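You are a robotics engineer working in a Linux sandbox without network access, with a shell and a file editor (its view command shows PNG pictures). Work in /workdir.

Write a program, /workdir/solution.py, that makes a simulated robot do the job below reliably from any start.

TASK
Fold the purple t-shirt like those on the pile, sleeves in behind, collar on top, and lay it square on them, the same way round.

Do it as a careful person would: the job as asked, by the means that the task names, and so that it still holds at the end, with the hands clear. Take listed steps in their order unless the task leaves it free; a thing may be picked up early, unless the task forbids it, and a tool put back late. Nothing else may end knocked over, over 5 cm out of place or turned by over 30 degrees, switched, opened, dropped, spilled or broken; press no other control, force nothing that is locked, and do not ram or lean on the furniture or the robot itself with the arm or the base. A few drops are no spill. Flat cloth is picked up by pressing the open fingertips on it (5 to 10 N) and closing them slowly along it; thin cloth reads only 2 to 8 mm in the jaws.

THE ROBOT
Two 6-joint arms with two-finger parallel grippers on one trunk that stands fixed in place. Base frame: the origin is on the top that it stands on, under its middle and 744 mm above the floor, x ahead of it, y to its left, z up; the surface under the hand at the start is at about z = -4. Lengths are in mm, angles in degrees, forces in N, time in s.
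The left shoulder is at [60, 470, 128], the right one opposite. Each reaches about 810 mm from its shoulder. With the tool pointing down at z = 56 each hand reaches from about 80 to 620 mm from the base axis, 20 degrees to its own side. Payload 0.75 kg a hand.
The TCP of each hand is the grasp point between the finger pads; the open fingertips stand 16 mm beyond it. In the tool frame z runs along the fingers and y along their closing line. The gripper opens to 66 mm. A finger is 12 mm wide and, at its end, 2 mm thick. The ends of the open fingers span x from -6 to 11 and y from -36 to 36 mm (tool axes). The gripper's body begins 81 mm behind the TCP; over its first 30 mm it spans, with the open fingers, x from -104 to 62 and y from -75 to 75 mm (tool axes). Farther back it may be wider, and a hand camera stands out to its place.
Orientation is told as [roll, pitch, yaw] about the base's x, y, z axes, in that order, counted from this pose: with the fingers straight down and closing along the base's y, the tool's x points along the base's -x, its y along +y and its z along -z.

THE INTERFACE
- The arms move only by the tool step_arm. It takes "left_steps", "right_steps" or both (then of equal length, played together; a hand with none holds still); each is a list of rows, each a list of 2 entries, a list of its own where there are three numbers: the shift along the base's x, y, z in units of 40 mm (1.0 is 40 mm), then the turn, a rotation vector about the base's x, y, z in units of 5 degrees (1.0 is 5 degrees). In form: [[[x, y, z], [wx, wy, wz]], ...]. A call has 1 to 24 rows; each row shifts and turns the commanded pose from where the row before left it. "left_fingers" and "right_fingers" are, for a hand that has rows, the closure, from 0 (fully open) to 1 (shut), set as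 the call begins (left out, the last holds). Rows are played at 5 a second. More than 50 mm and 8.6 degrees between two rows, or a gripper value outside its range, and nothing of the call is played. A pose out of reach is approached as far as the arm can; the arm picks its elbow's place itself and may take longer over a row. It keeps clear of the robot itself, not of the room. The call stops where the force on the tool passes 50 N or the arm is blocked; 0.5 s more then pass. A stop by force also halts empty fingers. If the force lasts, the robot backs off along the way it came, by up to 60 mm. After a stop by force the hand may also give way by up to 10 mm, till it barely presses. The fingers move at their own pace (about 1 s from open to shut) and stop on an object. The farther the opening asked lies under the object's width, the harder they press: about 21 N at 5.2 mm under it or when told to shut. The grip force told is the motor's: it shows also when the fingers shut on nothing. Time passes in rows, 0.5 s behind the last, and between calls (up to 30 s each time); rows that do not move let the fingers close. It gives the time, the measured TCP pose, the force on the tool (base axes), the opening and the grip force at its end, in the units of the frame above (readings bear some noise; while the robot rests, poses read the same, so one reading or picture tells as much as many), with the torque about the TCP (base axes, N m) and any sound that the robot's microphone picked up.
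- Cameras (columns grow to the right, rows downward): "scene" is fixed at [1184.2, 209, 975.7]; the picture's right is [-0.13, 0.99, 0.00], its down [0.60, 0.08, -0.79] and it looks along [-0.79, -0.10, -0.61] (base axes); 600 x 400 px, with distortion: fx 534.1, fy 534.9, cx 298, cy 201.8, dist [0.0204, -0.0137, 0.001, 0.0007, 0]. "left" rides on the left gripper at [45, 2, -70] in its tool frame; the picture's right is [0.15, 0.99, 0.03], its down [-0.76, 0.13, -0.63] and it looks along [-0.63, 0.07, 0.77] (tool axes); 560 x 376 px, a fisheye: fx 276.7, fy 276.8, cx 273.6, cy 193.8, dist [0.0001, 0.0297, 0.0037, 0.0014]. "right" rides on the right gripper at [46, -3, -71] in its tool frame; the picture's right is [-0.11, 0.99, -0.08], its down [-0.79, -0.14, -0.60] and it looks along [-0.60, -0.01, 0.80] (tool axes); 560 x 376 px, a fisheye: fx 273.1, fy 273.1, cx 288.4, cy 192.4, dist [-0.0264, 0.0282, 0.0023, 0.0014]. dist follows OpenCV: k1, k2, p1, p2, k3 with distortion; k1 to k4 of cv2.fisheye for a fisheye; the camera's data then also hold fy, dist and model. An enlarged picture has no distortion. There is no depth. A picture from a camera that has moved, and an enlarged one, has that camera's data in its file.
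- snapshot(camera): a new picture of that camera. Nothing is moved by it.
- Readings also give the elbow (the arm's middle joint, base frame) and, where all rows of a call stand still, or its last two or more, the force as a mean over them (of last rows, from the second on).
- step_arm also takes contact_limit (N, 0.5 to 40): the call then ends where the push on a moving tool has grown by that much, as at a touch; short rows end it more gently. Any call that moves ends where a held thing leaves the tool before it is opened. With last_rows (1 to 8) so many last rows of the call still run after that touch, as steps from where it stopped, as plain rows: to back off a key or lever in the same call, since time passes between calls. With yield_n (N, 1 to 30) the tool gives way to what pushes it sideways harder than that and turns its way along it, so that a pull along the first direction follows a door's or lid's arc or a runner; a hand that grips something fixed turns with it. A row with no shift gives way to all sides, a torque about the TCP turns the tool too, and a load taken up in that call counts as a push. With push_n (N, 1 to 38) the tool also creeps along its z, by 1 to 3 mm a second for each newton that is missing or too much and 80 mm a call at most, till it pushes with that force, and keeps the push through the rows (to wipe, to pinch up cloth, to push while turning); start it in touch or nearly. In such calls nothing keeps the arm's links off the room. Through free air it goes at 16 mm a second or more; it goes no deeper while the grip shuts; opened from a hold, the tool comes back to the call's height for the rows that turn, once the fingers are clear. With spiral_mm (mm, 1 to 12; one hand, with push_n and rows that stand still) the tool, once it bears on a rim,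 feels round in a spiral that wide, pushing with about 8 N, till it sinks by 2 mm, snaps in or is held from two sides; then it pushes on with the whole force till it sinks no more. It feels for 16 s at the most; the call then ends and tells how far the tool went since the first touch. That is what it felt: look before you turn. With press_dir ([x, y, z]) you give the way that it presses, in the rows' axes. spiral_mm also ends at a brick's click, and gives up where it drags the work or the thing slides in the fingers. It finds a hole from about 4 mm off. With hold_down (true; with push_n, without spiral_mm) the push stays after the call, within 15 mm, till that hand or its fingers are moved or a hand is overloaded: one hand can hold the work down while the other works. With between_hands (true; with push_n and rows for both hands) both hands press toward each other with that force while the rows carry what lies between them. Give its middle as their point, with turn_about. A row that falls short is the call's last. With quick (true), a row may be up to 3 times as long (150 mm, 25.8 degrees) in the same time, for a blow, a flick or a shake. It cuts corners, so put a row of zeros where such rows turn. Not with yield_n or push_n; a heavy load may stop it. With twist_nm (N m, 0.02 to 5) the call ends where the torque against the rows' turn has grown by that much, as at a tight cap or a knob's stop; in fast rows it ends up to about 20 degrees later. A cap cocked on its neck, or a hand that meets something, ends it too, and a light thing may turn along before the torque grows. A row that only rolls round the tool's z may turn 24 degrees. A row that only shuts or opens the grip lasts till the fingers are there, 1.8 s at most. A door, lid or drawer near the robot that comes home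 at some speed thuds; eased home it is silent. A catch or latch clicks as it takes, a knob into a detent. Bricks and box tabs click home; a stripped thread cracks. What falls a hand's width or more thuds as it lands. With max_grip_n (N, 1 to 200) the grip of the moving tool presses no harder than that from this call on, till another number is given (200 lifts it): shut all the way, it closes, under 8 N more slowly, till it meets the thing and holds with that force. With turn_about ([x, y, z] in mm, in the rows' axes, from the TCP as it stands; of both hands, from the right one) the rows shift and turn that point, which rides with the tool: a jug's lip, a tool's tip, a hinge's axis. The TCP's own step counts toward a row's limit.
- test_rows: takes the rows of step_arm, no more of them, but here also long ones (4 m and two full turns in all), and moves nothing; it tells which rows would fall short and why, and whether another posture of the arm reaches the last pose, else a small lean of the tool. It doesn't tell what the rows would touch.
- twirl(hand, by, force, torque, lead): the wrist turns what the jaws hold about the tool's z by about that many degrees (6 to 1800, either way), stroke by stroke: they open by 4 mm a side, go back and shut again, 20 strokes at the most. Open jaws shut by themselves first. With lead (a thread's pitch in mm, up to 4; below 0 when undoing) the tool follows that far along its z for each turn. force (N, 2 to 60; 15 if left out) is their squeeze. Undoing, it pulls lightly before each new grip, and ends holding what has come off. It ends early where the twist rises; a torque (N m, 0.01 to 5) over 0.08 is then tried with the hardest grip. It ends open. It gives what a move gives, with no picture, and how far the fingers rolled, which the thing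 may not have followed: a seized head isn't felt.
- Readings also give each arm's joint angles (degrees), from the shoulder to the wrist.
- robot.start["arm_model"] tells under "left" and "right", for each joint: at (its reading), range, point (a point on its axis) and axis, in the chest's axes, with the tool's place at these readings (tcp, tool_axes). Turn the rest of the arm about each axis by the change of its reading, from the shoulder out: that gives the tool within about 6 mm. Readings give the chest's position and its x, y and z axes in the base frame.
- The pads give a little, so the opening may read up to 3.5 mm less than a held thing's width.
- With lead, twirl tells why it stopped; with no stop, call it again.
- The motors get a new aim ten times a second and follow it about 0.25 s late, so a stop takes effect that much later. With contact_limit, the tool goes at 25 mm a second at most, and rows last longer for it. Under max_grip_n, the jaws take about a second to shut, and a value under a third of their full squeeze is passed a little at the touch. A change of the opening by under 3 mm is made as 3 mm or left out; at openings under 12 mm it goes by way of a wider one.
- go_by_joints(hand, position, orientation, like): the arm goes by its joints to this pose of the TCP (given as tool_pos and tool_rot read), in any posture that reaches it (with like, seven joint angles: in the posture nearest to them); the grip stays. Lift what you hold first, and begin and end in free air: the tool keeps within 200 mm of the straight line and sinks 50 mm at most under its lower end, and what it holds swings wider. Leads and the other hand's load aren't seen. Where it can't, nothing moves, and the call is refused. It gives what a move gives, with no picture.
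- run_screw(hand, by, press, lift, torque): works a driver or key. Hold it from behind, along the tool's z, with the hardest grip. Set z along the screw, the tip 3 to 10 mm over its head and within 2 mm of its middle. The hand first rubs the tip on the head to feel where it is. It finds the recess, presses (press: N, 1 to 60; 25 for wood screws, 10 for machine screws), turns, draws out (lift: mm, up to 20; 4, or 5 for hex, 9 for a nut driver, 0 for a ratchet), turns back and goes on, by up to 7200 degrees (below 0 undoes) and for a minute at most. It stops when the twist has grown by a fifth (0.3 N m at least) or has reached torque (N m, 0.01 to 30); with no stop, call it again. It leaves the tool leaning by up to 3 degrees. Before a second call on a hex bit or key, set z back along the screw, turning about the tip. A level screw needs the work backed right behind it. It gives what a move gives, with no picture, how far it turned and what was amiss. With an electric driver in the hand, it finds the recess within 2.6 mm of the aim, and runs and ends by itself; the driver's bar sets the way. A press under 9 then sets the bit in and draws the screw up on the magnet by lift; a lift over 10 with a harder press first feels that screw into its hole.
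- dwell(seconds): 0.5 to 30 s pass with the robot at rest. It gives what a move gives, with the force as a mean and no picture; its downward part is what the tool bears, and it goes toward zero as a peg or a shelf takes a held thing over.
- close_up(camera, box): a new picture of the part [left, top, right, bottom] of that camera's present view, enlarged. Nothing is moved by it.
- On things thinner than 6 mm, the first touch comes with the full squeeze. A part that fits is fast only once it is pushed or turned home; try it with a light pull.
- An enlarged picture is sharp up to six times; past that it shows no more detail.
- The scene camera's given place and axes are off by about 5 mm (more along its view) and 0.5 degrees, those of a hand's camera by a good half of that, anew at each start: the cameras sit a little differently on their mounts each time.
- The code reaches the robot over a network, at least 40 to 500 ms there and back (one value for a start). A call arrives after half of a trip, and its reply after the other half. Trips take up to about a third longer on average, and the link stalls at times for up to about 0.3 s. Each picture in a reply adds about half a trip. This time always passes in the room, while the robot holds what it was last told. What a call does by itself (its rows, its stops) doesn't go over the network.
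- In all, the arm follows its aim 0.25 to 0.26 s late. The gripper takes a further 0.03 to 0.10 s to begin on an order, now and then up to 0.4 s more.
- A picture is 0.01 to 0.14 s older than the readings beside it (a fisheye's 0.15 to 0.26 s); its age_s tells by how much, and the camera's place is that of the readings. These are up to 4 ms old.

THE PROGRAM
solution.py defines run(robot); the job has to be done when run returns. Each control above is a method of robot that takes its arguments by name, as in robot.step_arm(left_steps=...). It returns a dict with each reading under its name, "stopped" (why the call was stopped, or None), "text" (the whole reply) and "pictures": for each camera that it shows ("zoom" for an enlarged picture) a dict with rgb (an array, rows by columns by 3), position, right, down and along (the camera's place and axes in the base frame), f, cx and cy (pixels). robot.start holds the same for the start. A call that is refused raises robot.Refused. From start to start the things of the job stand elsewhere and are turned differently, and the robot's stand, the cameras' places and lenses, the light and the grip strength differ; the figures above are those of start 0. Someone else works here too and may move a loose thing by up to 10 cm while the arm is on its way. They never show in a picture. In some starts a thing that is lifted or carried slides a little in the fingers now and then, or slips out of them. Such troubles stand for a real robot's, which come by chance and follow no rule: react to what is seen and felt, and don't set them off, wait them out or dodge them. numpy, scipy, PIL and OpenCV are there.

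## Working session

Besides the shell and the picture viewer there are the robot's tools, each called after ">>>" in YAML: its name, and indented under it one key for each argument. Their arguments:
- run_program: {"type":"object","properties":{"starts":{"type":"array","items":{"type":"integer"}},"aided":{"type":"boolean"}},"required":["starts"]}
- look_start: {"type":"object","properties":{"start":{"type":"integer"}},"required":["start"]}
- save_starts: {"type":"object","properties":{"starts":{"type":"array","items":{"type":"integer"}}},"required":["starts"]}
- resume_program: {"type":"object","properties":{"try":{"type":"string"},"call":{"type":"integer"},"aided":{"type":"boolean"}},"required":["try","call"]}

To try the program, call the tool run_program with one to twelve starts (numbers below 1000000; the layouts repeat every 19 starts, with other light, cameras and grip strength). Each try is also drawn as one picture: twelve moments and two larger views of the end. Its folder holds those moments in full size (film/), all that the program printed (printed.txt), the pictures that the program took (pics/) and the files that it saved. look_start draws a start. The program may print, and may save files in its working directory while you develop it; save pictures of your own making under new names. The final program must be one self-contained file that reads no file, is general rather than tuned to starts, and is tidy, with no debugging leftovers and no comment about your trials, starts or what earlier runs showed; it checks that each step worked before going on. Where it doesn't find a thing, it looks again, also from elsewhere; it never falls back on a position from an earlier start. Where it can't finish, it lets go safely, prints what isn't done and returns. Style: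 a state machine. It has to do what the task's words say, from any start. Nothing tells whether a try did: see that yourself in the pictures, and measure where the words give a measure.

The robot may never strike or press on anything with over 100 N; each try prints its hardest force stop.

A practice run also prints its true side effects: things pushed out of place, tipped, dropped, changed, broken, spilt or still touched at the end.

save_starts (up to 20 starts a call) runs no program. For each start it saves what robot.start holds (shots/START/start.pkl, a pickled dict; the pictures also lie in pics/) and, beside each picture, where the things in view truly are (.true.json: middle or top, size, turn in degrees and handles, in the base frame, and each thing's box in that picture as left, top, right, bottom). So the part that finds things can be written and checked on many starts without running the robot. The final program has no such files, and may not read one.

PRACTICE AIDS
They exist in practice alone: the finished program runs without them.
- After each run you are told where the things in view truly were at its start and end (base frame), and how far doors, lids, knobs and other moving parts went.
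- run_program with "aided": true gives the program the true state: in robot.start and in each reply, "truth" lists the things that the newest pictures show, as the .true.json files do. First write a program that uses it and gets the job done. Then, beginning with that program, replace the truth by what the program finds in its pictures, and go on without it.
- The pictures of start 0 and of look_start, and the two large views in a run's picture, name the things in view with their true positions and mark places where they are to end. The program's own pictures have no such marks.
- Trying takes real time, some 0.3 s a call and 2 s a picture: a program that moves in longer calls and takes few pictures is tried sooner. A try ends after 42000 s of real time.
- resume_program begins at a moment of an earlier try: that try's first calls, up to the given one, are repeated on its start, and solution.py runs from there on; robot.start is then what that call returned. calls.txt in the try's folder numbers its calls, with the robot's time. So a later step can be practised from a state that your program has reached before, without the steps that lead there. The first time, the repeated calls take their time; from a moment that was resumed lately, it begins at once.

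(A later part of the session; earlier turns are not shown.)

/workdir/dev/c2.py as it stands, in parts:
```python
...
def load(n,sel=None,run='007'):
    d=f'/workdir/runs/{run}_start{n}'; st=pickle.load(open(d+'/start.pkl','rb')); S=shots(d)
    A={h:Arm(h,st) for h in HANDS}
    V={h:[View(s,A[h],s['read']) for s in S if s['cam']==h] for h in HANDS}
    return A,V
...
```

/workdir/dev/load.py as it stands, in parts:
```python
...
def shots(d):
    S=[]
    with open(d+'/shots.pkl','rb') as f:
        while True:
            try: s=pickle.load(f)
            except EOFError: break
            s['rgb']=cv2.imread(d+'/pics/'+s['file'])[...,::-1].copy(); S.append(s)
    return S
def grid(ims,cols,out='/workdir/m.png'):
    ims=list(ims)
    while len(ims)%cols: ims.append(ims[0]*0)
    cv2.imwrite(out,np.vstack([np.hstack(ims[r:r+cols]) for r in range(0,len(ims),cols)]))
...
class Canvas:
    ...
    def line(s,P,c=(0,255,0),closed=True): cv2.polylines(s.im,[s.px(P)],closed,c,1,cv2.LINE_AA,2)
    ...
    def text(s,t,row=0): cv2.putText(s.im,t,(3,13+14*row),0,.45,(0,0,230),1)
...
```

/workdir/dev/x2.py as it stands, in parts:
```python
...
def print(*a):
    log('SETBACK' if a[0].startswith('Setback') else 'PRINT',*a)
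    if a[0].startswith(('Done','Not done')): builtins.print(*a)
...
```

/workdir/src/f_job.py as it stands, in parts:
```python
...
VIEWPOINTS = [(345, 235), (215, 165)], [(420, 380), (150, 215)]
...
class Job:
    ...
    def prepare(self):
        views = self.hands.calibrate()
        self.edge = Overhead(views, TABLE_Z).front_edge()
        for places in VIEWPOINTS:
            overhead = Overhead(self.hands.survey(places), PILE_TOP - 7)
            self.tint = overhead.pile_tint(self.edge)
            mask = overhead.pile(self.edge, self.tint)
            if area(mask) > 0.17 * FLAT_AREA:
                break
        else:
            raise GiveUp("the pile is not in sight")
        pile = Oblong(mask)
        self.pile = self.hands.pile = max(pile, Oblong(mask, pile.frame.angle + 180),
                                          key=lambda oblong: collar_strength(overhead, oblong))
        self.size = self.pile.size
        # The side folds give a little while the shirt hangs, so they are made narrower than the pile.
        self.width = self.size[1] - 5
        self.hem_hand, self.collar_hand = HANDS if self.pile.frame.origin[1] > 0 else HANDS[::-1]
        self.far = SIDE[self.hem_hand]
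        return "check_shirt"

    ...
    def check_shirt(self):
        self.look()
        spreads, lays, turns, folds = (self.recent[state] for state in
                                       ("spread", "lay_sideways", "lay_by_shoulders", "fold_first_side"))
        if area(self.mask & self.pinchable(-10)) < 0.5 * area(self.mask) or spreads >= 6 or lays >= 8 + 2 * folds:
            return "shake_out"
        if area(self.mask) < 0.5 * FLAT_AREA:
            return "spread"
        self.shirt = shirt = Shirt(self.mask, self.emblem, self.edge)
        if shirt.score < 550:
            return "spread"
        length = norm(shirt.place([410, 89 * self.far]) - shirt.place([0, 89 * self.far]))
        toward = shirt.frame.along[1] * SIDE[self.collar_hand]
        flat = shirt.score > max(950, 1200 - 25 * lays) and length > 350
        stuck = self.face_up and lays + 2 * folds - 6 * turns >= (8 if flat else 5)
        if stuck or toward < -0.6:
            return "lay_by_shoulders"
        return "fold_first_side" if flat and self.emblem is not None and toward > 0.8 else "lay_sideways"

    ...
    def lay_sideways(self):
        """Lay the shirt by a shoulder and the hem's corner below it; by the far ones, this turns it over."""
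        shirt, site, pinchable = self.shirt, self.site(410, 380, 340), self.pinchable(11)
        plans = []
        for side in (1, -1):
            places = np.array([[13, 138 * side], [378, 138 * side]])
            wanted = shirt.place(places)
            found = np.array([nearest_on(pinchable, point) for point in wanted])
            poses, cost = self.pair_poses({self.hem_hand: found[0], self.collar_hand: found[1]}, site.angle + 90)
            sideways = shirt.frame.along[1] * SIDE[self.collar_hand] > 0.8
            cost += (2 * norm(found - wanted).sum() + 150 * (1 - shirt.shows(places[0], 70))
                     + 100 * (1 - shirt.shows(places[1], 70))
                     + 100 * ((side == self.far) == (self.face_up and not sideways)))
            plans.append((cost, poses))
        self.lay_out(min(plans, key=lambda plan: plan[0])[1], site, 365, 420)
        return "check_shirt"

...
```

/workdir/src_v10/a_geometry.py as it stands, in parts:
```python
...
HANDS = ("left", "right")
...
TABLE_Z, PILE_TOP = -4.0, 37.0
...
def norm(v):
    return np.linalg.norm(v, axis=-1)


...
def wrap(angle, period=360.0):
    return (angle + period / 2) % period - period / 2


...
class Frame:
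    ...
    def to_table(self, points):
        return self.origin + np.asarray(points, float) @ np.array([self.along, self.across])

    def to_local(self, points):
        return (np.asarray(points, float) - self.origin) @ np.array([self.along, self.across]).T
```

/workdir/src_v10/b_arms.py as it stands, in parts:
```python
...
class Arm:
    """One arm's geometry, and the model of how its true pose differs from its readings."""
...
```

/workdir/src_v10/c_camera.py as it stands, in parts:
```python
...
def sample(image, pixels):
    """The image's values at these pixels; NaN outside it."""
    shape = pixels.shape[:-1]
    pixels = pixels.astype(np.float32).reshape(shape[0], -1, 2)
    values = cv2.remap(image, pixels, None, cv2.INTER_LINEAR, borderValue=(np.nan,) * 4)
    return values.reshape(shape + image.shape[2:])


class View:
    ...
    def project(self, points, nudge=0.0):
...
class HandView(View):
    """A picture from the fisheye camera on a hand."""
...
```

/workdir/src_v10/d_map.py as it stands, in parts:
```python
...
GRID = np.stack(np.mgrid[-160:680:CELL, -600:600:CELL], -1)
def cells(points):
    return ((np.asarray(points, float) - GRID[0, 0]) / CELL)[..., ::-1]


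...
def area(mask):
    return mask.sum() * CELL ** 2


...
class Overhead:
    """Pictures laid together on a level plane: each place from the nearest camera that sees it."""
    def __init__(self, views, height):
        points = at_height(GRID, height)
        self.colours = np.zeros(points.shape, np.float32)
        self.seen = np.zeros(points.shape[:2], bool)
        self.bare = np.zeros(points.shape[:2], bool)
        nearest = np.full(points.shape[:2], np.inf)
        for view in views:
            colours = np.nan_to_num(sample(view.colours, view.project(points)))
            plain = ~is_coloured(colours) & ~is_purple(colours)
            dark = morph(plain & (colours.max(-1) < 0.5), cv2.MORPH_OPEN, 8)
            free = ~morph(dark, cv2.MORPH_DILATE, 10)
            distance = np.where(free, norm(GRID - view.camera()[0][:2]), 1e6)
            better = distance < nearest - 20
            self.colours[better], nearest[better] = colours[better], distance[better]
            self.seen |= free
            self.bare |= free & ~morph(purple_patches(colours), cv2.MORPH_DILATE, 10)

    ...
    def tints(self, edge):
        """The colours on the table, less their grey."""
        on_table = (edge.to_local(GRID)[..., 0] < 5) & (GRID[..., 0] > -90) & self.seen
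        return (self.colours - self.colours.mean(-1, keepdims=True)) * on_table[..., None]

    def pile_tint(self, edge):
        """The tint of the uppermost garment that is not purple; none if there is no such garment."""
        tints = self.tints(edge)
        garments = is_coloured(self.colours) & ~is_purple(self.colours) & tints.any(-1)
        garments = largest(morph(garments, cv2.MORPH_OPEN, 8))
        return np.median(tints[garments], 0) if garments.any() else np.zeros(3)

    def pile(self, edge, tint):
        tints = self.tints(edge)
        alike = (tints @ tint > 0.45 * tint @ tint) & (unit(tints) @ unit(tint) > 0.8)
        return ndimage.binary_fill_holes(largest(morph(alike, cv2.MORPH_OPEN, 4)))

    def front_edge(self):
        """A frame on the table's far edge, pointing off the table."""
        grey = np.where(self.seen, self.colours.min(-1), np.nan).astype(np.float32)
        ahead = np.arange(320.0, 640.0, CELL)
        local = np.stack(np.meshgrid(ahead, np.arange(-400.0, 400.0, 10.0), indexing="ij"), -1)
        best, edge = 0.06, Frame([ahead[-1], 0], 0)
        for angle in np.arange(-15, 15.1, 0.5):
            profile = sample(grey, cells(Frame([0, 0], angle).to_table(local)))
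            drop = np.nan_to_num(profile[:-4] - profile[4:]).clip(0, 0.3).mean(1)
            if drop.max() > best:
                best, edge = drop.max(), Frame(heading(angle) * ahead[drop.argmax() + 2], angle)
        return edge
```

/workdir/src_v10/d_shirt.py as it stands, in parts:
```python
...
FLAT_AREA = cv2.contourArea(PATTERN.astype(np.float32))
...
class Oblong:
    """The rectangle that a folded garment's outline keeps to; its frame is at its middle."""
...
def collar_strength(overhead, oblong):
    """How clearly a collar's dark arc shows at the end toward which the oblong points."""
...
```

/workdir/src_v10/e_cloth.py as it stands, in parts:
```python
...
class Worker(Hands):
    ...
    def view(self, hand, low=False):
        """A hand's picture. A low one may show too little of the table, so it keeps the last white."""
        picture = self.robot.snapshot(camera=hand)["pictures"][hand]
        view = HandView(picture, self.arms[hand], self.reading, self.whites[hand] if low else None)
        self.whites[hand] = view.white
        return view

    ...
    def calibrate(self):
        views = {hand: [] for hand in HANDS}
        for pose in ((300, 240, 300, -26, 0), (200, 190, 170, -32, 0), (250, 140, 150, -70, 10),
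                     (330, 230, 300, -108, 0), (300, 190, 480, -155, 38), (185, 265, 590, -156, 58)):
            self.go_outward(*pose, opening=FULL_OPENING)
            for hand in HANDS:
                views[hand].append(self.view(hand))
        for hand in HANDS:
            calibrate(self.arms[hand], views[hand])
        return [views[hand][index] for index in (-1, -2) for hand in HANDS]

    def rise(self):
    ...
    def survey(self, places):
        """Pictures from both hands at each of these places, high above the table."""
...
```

View /workdir/m.png

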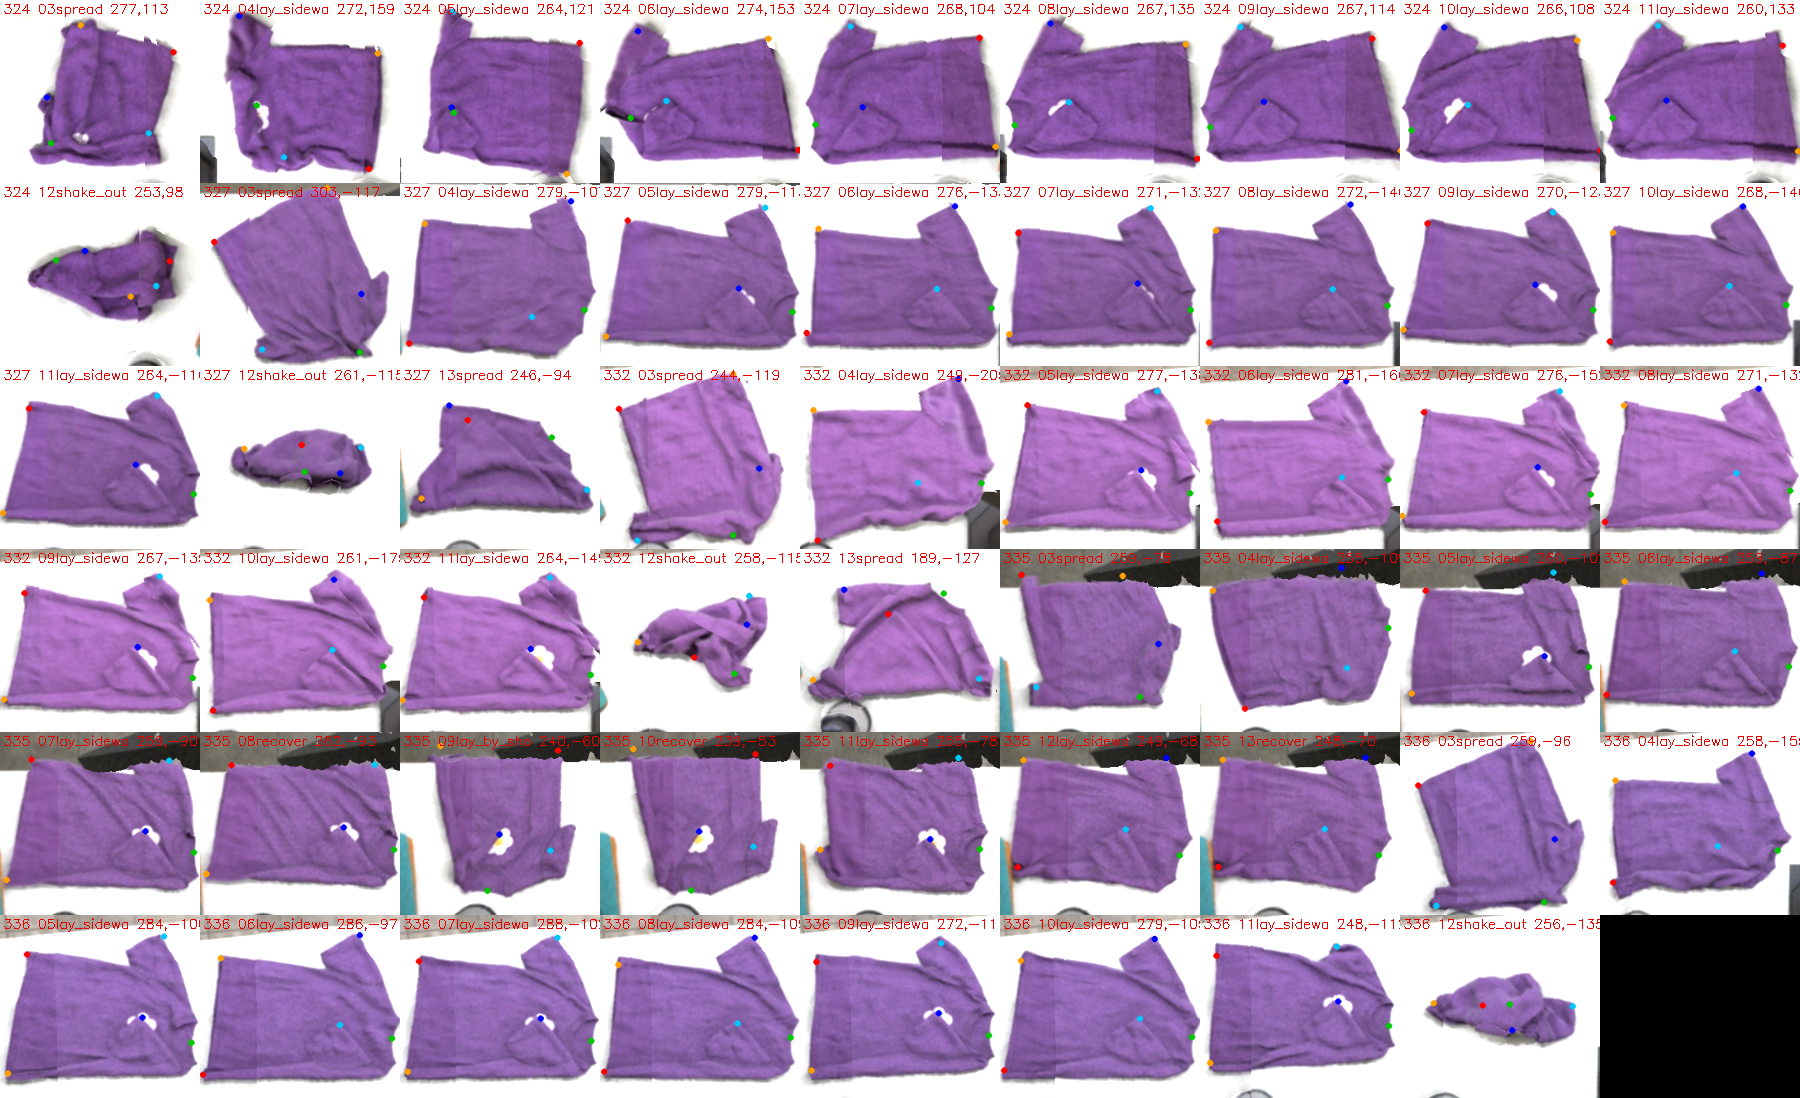

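```bash
cd /workdir/runs; ls -l --time-style=full-iso 037_start335/log.txt 037_start335/film.png; grep -h "site" 036_start307/log.txt 037_start326/log.txt 037_start335/log.txt | uniq -c | head -20; grep -B14 "^SETBACK" 037_start335/log.txt | grep -v "^LOOK\|__init__\|survey" | cut -c1-210
```

```text
-rw-r--r-- 1 agent agent 1376136 1970-01-01 00:00:00.000000000 +0000 037_start335/film.png
-rw-r--r-- 1 agent agent   40334 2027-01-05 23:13:48.236175553 +0000 037_start335/log.txt
      1    site (array([ 75., -80.]), -15.0)
      2    site (array([  95., -120.]), -5.0)
      1    site (array([  85., -120.]), -5.0)
      2    site (array([ 75., -80.]), -15.0)
      6    site (array([  95., -120.]), -5.0)
      1    site (array([ 75., -90.]), -10.0)
      2    site (array([  95., -120.]), -5.0)
      2    site (array([ 75., -80.]), -15.0)
      2    site (array([  95., -120.]), -5.0)
      1    site (array([ 75., -80.]), -15.0)
      4    site (array([  95., -120.]), -5.0)
      1    site (array([  85., -120.]), -5.0)
     11    site (array([135., -80.]), 0.0)
STATE lay_sideways
   site (array([135., -80.]), 0.0)
#155 _m<go_outward<stand_by<pinch w2101 t223.7 L [284, 240, 312] F[0.5, -0.8, 2.1] g42.2/0 R [278, -228, 312] F[0.0, 1.0, 1.5] g44.5/0 
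#156 _m<pinch<pinch<lay_out w2102 t225.7 L [400, 66, 117] F[-5.1, 6.3, -1.8] g42.2/0 R [290, -286, 120] F[0.9, -0.1, 1.4] g44.5/0 
   slide_of [402.  64.] () [ 4. -2.]
   slide_of [ 290. -294.] () [ 2. -8.]
#159 _m<pinch<pinch<lay_out w2105 t227.7 L [406, 65, 50] F[0.8, -1.3, 2.5] g42.2/0 R [289, -297, 54] F[0.3, 1.1, 2.0] g44.5/0 
   landed {'left': (array([ 406. ,   62. ,   41. , -107.4,    0. ,    0. ]), array([ 1.4,  4.6, -2.2])), 'right': (array([ 292. , -302. ,   41. ,   72.6,    0. ,    0. ]), array([-0.6, -3.1,  1. ]))}
#160 _m<pinch<pinch<lay_out w2123 t229.8 L [406, 61, 11] F[2.1, -0.4, 3.4] g42.2/0 R [287, -296, 13] F[0.4, -0.6, 3.1] g41.8/0 
#161 _m<press<pinch w2138 t230.7 L [406, 61, 10] F[-0.5, 1.7, 6.0] g42.2/0 R [288, -296, 12] F[0.3, -0.2, 10.1] g41.8/1 
#162 _m<press<pinch w2153 t231.6 L [407, 60, 10] F[0.1, 0.5, 7.9] g42.2/0 R [288, -296, 12] F[-0.7, 0.5, 10.2] g41.8/1 
#163 _m<pinch<pinch w2205 t234.4 L [405, 60, 3] F[1.7, -1.7, 1.9] g0.7/0 R [288, -296, 12] F[-1.9, -0.3, 12.6] g4.1/15 
#164 _m<pinch<pinch w2243 t236.1 L [405, 60, 3] F[1.3, -1.1, 1.5] g0.7/0 R [288, -296, 12] F[1.7, 1.9, 8.6] g4.1/15 
SETBACK Setback in lay_sideways: the left hand holds no cloth
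--
   slide_of [388.  86.] () [20.  0.]
   slide_of [ 94. -16.] () [ 0. -6.]
#202 _m<pinch<pinch<lay_out w2721 t294.8 L [407, 85, 50] F[0.8, -1.6, 2.2] g42.8/0 R [95, -19, 52] F[-0.1, 1.2, 2.3] g42.2/0 
   landed {'left': (array([ 408. ,   86. ,   41. , -160.9,    0. ,    0. ]), array([ 1.2, -0.8, -2.9])), 'right': (array([ 94. , -22. ,  41. ,  19.1, -15.1,  -5.2]), array([ 1. , -3.1, -1.2]))}
#203 _m<pinch<pinch<lay_out w2726 t296.3 L [404, 89, 10] F[1.3, -1.2, 2.3] g42.8/0 R [94, -18, 12] F[-0.2, -0.1, 3.3] g42.2/1 
#204 _m<press<pinch w2739 t297.2 L [404, 88, 7] F[0.9, -0.3, 2.7] g42.8/0 R [94, -17, 12] F[2.8, 1.5, 14.7] g41.1/0 
#205 _m<press<pinch w2752 t298.2 L [404, 89, 4] F[1.3, -1.8, 3.4] g42.8/0 R [94, -16, 12] F[0.8, 0.3, 13.6] g41.1/0 
#206 _m<press<pinch w2766 t299.1 L [405, 90, 1] F[1.9, -2.6, 3.3] g42.8/0 R [94, -16, 12] F[1.8, 0.9, 12.7] g41.5/0 
#207 _m<press<pinch w2779 t299.9 L [406, 90, 0] F[2.2, -1.1, 5.3] g42.8/0 R [94, -17, 12] F[2.6, 0.9, 10.0] g41.8/0 
#208 _m<press<pinch w2793 t300.9 L [406, 90, -2] F[1.4, -1.3, 4.8] g42.8/0 R [94, -17, 12] F[1.7, -0.5, 9.1] g41.8/0 
#209 _m<press<pinch w2805 t301.8 L [407, 90, -3] F[3.1, -4.3, 15.5] g43.2/1 R [94, -17, 12] F[1.7, 2.4, 9.7] g41.8/0 
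#210 _m<press<pinch w2819 t302.7 L [407, 90, -3] F[1.5, -2.5, 14.0] g43.2/1 R [94, -17, 12] F[1.1, -2.0, 8.6] g41.8/0 
#211 _m<pinch<pinch w2904 t308.4 L [405, 92, -6] F[1.3, -1.3, 2.3] g0.0/6 R [93, -17, 12] F[0.1, -0.4, 4.9] g2.4/15 
#212 _m<pinch<pinch w2931 t310.1 L [405, 92, -6] F[-1.1, 0.6, 0.6] g0.0/6 R [92, -18, 12] F[1.0, 2.2, 2.9] g2.4/15 
SETBACK Setback in lay_sideways: the left hand holds no cloth
--
#266 _m<let_go<lay_out w3681 t398.7 L [139, 149, 150] F[0.0, -0.1, -2.7] g30.3/0 R [124, -300, 155] F[-0.3, 0.0, -2.3] g30.6/0 
STATE check_shirt
STATE shake_out
#274 _m<go_outward<stand_by<pinch w3692 t407.9 L [285, 239, 313] F[0.4, -0.2, 1.9] g55.8/0 R [279, -229, 311] F[-0.3, 1.3, 1.7] g56.1/0 
#275 _m<pinch<pinch<hang_out w3694 t410.2 L [137, 132, 114] F[0.1, -0.8, 2.5] g55.8/0 
   slide_of [136. 128.] () [-2.  2.]
#277 _m<pinch<pinch<hang_out w3695 t411.9 L [134, 132, 53] F[1.3, -0.3, 2.0] g55.8/0 
   landed {'left': (array([ 134.,  130.,   41., -160.,    0.,    0.]), array([ 0.2,  1.7, -0.6]))}
#278 _m<pinch<pinch<hang_out w3703 t413.4 L [133, 132, 44] F[-1.0, 5.2, 11.6] g56.4/2 EXTRA ['stops so far: 1, the hardest at 60 N', 'stopped in row 4 (left hand): the force on the tool passed its limit at 60 N
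SETBACK Setback in shake_out: stopped in row 4 (left hand): the force on the tool passed its limit at 60 N (the readings are from after the stop); the commanded pose is now the measured one
```

```bash
cd /workdir/runs; grep "__init__ (array\|inliers\|collar" 037_start335/log.txt | cut -c1-120 | head -24; grep -h inliers 036*/log.txt 037*/log.txt | awk '{printf "%s ",$2}'; cd ../dev; cat > t36.py <<'E'
"""t36.py RUNS: front edge estimates"""
from load import *
ims=[]
for run in sys.argv[1:]:
  for d in sorted(glob.glob(f'/workdir/runs/{run}*'),key=lambda d:int(d.split('start')[-1])):
    n=int(d.split('start')[-1]); S=[]
    with open(d+'/shots.pkl','rb') as f:
        for i in range(16): S.append(pickle.load(f))
    st=pickle.load(open(d+'/start.pkl','rb')); E=pickle.load(open(d+'/errors.pkl','rb'))
    def V(s):
        s['rgb']=cv2.imread(d+'/pics/'+s['file'])[...,::-1].copy(); A=Arm(s['cam'],st); A.errors=E[s['cam']]; return HandView(s,A,s['read'])
    O=Overhead([V(S[i]) for i in (10,11,8,9)],TABLE_Z); e=O.front_edge()
    O2=Overhead([V(S[i]) for i in (15,14,13,12)],TABLE_Z); e2=O2.front_edge()
    print('L%02d'%(n%19),n,'%.0f %.1f | %.0f %.1f'%(norm(e.origin),e.angle,norm(e2.origin),e2.angle))
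    if 'V' in os.environ:
      for o,f in((O,e),(O2,e2)):
        C=Canvas(o,.6,(-100,680),(-500,500)); C.line(f.to_table([[0,-400],[0,400]])); C.text(str(n)); ims.append(C.im)
if ims: grid(ims,2)
E
python t36.py 026 027 036 037 | sort; V=1 python t36.py 037_start335
```

```text
   inliers 261
   inliers 192
   __init__ (array([284.1, 266.1]), array([508.9, 456. ]), 90, 'beyond 40')
   __init__ (array([284.1, 266.1]), array([508.9, 456. ]), 270, 'beyond 40')
   collar 0.026
   collar 0.025
   __init__ (array([281.9, 265.8]), array([509. , 457.1]), 90, 'beyond 40')
   __init__ (array([281.4, 265.5]), array([509. , 457.3]), 89, 'beyond 41')
   __init__ (array([280., 266.]), array([508.9, 458. ]), 90, 'beyond 40')
   __init__ (array([281.8, 265.9]), array([509. , 457.1]), 90, 'beyond 38')
   __init__ (array([281.8, 265.7]), array([509. , 457.1]), 90, 'beyond 42')
   __init__ (array([278.6, 266.1]), array([508.8, 458.7]), 90, 'beyond 39')
   __init__ (array([281. , 266.6]), array([508.5, 457.5]), 89, 'beyond 43')
   __init__ (array([281.8, 265.9]), array([509. , 457.1]), 90, 'beyond 40')
   __init__ (array([281.5, 265.7]), array([509. , 457.3]), 90, 'beyond 41')
   __init__ (array([283.8, 265.7]), array([509. , 456.1]), 90, 'beyond 42')
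   __init__ (array([284.2, 265.6]), array([509. , 455.9]), 90, 'beyond 40')
   __init__ (array([279.8, 265.9]), array([509. , 458.1]), 90, 'beyond 40')
   __init__ (array([277.9, 265.8]), array([508.9, 459.1]), 90, 'beyond 41')
228 246 181 253 347 322 275 324 232 267 258 252 326 283 226 293 263 363 340 335 254 292 321 406 281 323 164 265 343 332 215 321 210 245 270 298 296 286 302 268 261 192 284 293 315 352 336 346 L00 209 490 1.5 | 484 1.0
L00 304 512 -1.0 | 488 1.0
L00 323 488 1.5 | 482 1.5
L01 210 634 -4.0 | 634 -7.5
L01 229 638 0.0 | 638 0.0
L01 305 634 -6.0 | 634 -6.0
L01 324 634 -3.0 | 634 -5.0
L02 211 368 6.5 | 360 6.5
L02 306 364 7.0 | 360 6.5
L03 212 448 -5.0 | 440 -4.0
L03 307 446 -4.5 | 440 -4.5
L03 326 444 -4.5 | 440 -4.5
L04 213 512 -3.0 | 498 -0.5
L04 308 498 -1.0 | 496 -0.5
L04 327 638 0.0 | 638 0.0
L05 214 622 -7.0 | 616 -6.5
L05 233 638 0.0 | 610 -7.0
L06 215 638 0.0 | 638 0.0
L06 234 638 0.0 | 638 0.0
L06 310 638 0.0 | 638 0.0
L06 329 638 0.0 | 638 0.0
L07 216 638 0.0 | 638 0.0
L07 235 638 0.0 | 638 0.0
L07 330 638 0.0 | 638 0.0
L08 217 398 -6.0 | 398 -5.5
L08 236 398 -5.5 | 396 -5.5
L08 312 398 -6.0 | 398 -6.0
L08 331 408 -7.0 | 396 -5.5
L09 218 638 0.0 | 638 0.0
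L09 313 464 6.0 | 464 4.5
L09 332 466 4.5 | 462 5.0
L10 314 484 2.5 | 476 3.0
L11 220 468 3.5 | 470 3.5
L11 315 468 3.5 | 472 4.0
L12 221 392 0.5 | 388 0.5
L12 240 394 1.0 | 392 1.5
L12 335 638 0.0 | 638 0.0
L13 222 458 5.5 | 458 6.0
L13 336 462 5.5 | 456 5.5
L14 318 426 -0.5 | 422 0.5
L15 224 482 -4.0 | 482 -4.0
L15 319 482 -3.5 | 480 -3.5
L16 225 460 -1.5 | 458 -1.5
L16 244 460 -1.5 | 456 -1.5
L16 339 462 -2.0 | 456 -1.0
L17 226 400 3.5 | 402 3.5
L17 340 406 3.0 | 400 3.5
L18 227 492 1.0 | 490 0.5
L12 335 638 0.0 | 638 0.0
```

View /workdir/m.png

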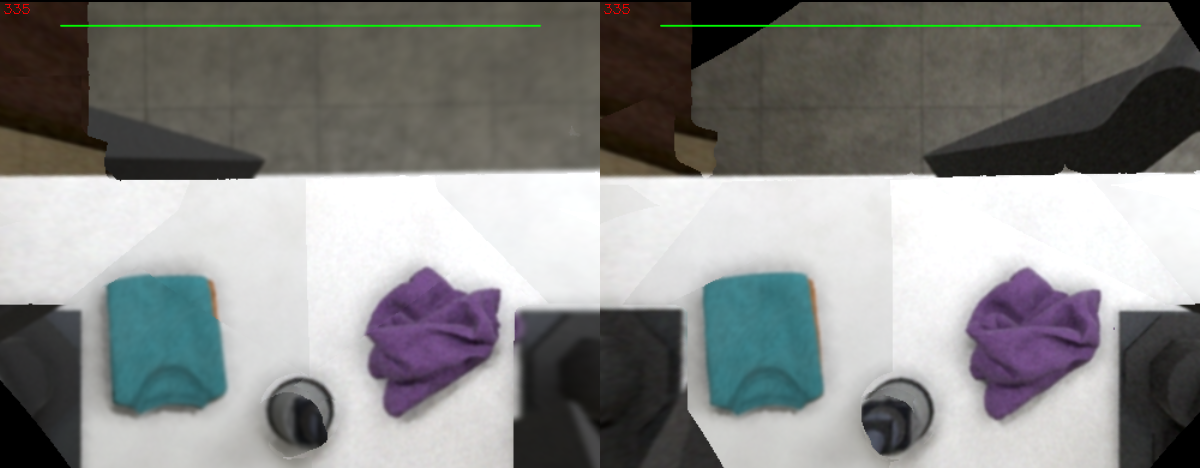

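```bash
cd /workdir; python - <<'E'
p='src/d_map.py'; s=open(p).read()
def rep(a,b):
    global s
    assert s.count(a)==1,(a,s.count(a)); s=s.replace(a,b)
rep('''        nearest = np.full(points.shape[:2], np.inf)
''','''        self.brightest = np.full(points.shape[:2], np.nan, np.float32)
        nearest = np.full(points.shape[:2], np.inf)
''')
rep('''            colours = np.nan_to_num(sample(view.colours, view.project(points)))
            plain''','''            colours = sample(view.colours, view.project(points))
            self.brightest = np.fmax(self.brightest, colours.min(-1))
            colours = np.nan_to_num(colours)
            plain''')
rep('''        grey = np.where(self.seen, self.colours.min(-1), np.nan).astype(np.float32)
''','')
rep("sample(grey, cells(","sample(self.brightest, cells(")
rep('''        on_table = (edge.to_local(GRID)[..., 0] < 5) & (GRID[..., 0] > -90) & self.seen
''','''        on_table = (edge.to_local(GRID)[..., 0] < 5) & (GRID[..., 0] > -90) & (abs(GRID[..., 1]) < 520) & self.seen
''')
open(p,'w').write(s)
p='src/f_job.py'; s=open(p).read()
rep("if area(mask) > 0.17 * FLAT_AREA:","if 0.17 < area(mask) / FLAT_AREA < 0.36:")
rep("flat and self.emblem is not None and toward","flat and self.face_up and toward")
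rep("[[13, 138 * side], [378, 138 * side]]","[[13, 138 * side], [388, 116 * side]]")
open(p,'w').write(s)
E
cd dev; python - <<'E'
s=open('t36.py').read()
s=s.replace("    print('L%02d'","    O3=Overhead([V(S[i]) for i in (15,14,13,12)],PILE_TOP-7); m=O3.pile(e,O3.pile_tint(e)); p=Oblong(m); cs=[collar_strength(O3,o) for o in (p,Oblong(m,p.frame.angle+180))]\n    print('L%02d'").replace("e2.angle))","e2.angle),'%.2f'%(area(m)/FLAT_AREA),p.frame.origin.round(),round(wrap(p.frame.angle+180*np.argmax(cs))),'%.2f %.2f'%(max(cs),min(cs)))")
open('t36.py','w').write(s)
E
(python t36.py 020 026 027 > /tmp/a.txt & python t36.py 036 037 > /tmp/b.txt; wait; sort /tmp/a.txt /tmp/b.txt)
```

```text
L00 190 496 0.5 | 486 1.5 0.25 [270. 316.] 171 0.06 0.02
L00 209 492 1.0 | 484 1.5 0.25 [266. 314.] 170 0.07 0.02
L00 304 514 -0.5 | 492 2.0 0.25 [269. 313.] 170 0.09 0.02
L00 323 492 1.0 | 484 1.5 0.25 [268. 314.] 171 0.08 0.02
L01 191 634 -2.0 | 634 -1.5 0.26 [ 132. -244.] -22 0.09 0.02
L01 210 634 -3.5 | 634 -3.0 0.26 [ 129. -244.] -22 0.05 0.02
L01 229 638 0.0 | 634 -2.0 0.26 [ 133. -241.] -22 0.07 0.02
L01 305 634 -4.0 | 634 -4.0 0.26 [ 132. -241.] -23 0.06 0.02
L01 324 638 0.0 | 634 -3.5 0.26 [ 130. -246.] -22 0.06 0.02
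L02 192 364 6.0 | 364 6.0 0.26 [172. 261.] -174 0.09 0.02
L02 211 368 6.0 | 364 6.5 0.26 [170. 262.] -173 0.09 0.02
L02 306 366 6.0 | 364 6.0 0.26 [173. 261.] -174 0.08 0.02
L03 212 448 -5.0 | 442 -5.0 0.25 [252. 225.] 162 0.08 0.02
L03 307 446 -5.0 | 440 -4.5 0.25 [252. 225.] 162 0.07 0.02
L03 326 446 -4.5 | 440 -4.5 0.25 [252. 224.] 161 0.07 0.02
L04 213 518 -2.0 | 498 -0.5 0.25 [188. 234.] -173 0.07 0.02
L04 308 504 -0.5 | 496 -1.0 0.26 [184. 234.] -174 0.09 0.03
L04 327 520 -2.5 | 502 -0.5 0.26 [186. 234.] -173 0.07 0.02
L05 195 624 -7.0 | 622 -7.0 0.26 [  67. -210.] -24 0.06 0.01
L05 214 624 -6.0 | 622 -7.0 0.26 [  67. -208.] -24 0.07 0.02
L05 233 630 -6.5 | 626 -7.0 0.26 [  69. -213.] -24 0.07 0.02
L06 196 638 0.0 | 638 0.0 0.26 [ 281. -330.] 22 0.07 0.02
L06 215 638 0.0 | 638 0.0 0.26 [ 281. -326.] 23 0.06 0.02
L06 234 638 0.0 | 638 0.0 0.26 [ 282. -327.] 23 0.06 0.02
L06 310 638 0.0 | 638 0.0 0.25 [ 280. -327.] 23 0.07 0.03
L06 329 638 0.0 | 638 0.0 0.26 [ 280. -327.] 23 0.07 0.02
L07 197 638 0.0 | 638 0.0 0.26 [ 303. -329.] 35 0.07 0.02
L07 216 638 0.0 | 638 0.0 0.25 [ 305. -330.] 35 0.09 0.02
L07 235 638 0.0 | 638 0.0 0.25 [ 302. -330.] 36 0.07 0.02
L07 330 638 0.0 | 638 0.0 0.26 [ 302. -328.] 35 0.06 0.02
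L08 198 406 -6.0 | 396 -5.5 0.26 [126. 247.] -162 0.09 0.02
L08 217 398 -6.0 | 398 -6.0 0.26 [128. 243.] -162 0.08 0.03
L08 236 400 -6.0 | 396 -5.5 0.25 [127. 243.] -159 0.09 0.02
L08 312 398 -6.0 | 398 -6.0 0.26 [127. 243.] -161 0.09 0.02
L08 331 410 -7.0 | 398 -5.5 0.26 [125. 243.] -162 0.08 0.02
L09 218 466 4.5 | 464 5.0 0.25 [169. 233.] -157 0.09 0.02
L09 313 466 5.0 | 468 5.0 0.25 [168. 234.] -156 0.09 0.02
L09 332 468 5.0 | 466 5.5 0.25 [168. 234.] -156 0.08 0.02
L10 200 478 3.0 | 478 3.0 0.26 [294. 224.] 159 0.08 0.04
L10 314 488 2.0 | 480 3.0 0.25 [293. 224.] 160 0.07 0.03
L11 201 484 3.5 | 476 4.0 0.25 [273. 295.] -161 0.06 0.02
L11 220 472 3.5 | 472 3.5 0.25 [274. 295.] -162 0.07 0.02
L11 315 470 3.5 | 472 3.5 0.25 [274. 295.] -162 0.08 0.01
L12 221 392 0.5 | 392 0.0 0.25 [117. 231.] -175 0.08 0.02
L12 240 396 1.0 | 396 1.0 0.25 [118. 233.] -174 0.08 0.02
L12 335 390 0.5 | 390 0.5 0.25 [119. 232.] -174 0.08 0.02
L13 222 464 5.5 | 460 5.5 0.26 [212. 255.] 178 0.07 0.03
L13 336 460 5.5 | 460 5.5 0.26 [212. 257.] 177 0.09 0.03
L14 204 432 0.5 | 424 0.5 0.25 [287. 306.] -177 0.07 0.02
L14 318 430 0.0 | 426 0.0 0.26 [290. 304.] -176 0.07 0.02
L15 224 484 -4.0 | 482 -3.5 0.26 [286. 286.] 170 0.07 0.02
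L15 319 482 -3.5 | 482 -3.5 0.26 [286. 288.] 170 0.09 0.02
L16 206 486 -3.5 | 466 -1.5 0.25 [279. 298.] -158 0.08 0.01
L16 225 462 -2.0 | 460 -2.0 0.26 [276. 296.] -159 0.07 0.02
L16 244 466 -2.5 | 458 -2.0 0.26 [275. 296.] -159 0.07 0.03
L16 339 462 -2.0 | 460 -2.0 0.26 [275. 296.] -159 0.08 0.01
L17 207 426 1.5 | 406 4.0 0.26 [212. 267.] -163 0.07 0.02
L17 226 404 3.0 | 404 3.5 0.26 [215. 270.] -162 0.08 0.02
L17 340 404 3.5 | 402 3.0 0.26 [214. 267.] -162 0.09 0.02
L18 227 492 0.5 | 498 -1.0 0.26 [201. 236.] 154 0.07 0.02
```

```bash
cd /workdir; python - <<'E'
def rep(a,b):
    global s
    assert s.count(a)==1,(a,s.count(a)); s=s.replace(a,b)
p='src/f_job.py'; s=open(p).read()
rep('''        views = self.hands.calibrate()
        self.edge = Overhead(views, TABLE_Z).front_edge()
        for places in VIEWPOINTS:
            overhead = Overhead(self.hands.survey(places), PILE_TOP - 7)
''','''        self.hands.calibrate()
        for places in VIEWPOINTS:
            views = self.hands.survey(places)
            self.edge, overhead = Overhead(views, TABLE_Z).front_edge(), Overhead(views, PILE_TOP - 7)
''')
open(p,'w').write(s)
p='src/e_cloth.py'; s=open(p).read()
rep('''        return [views[hand][index] for index in (-1, -2) for hand in HANDS]
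''','')
open(p,'w').write(s)
E
cd dev; W=0 python v6.py 037 0.6 323 326 329 330 331 339 340; cp ../m.png ../m1.png;  K=0.75 python v9.py 037; python - <<'E'
import cv2,numpy as np
a,b=cv2.imread('/workdir/m1.png'),cv2.imread('/workdir/m.png'); w=max(a.shape[1],b.shape[1])
cv2.imwrite('/workdir/m.png',np.vstack([np.pad(i,((0,0),(0,w-i.shape[1]),(0,0))) for i in(a,b)]))
E
```

```text
(no output)
```

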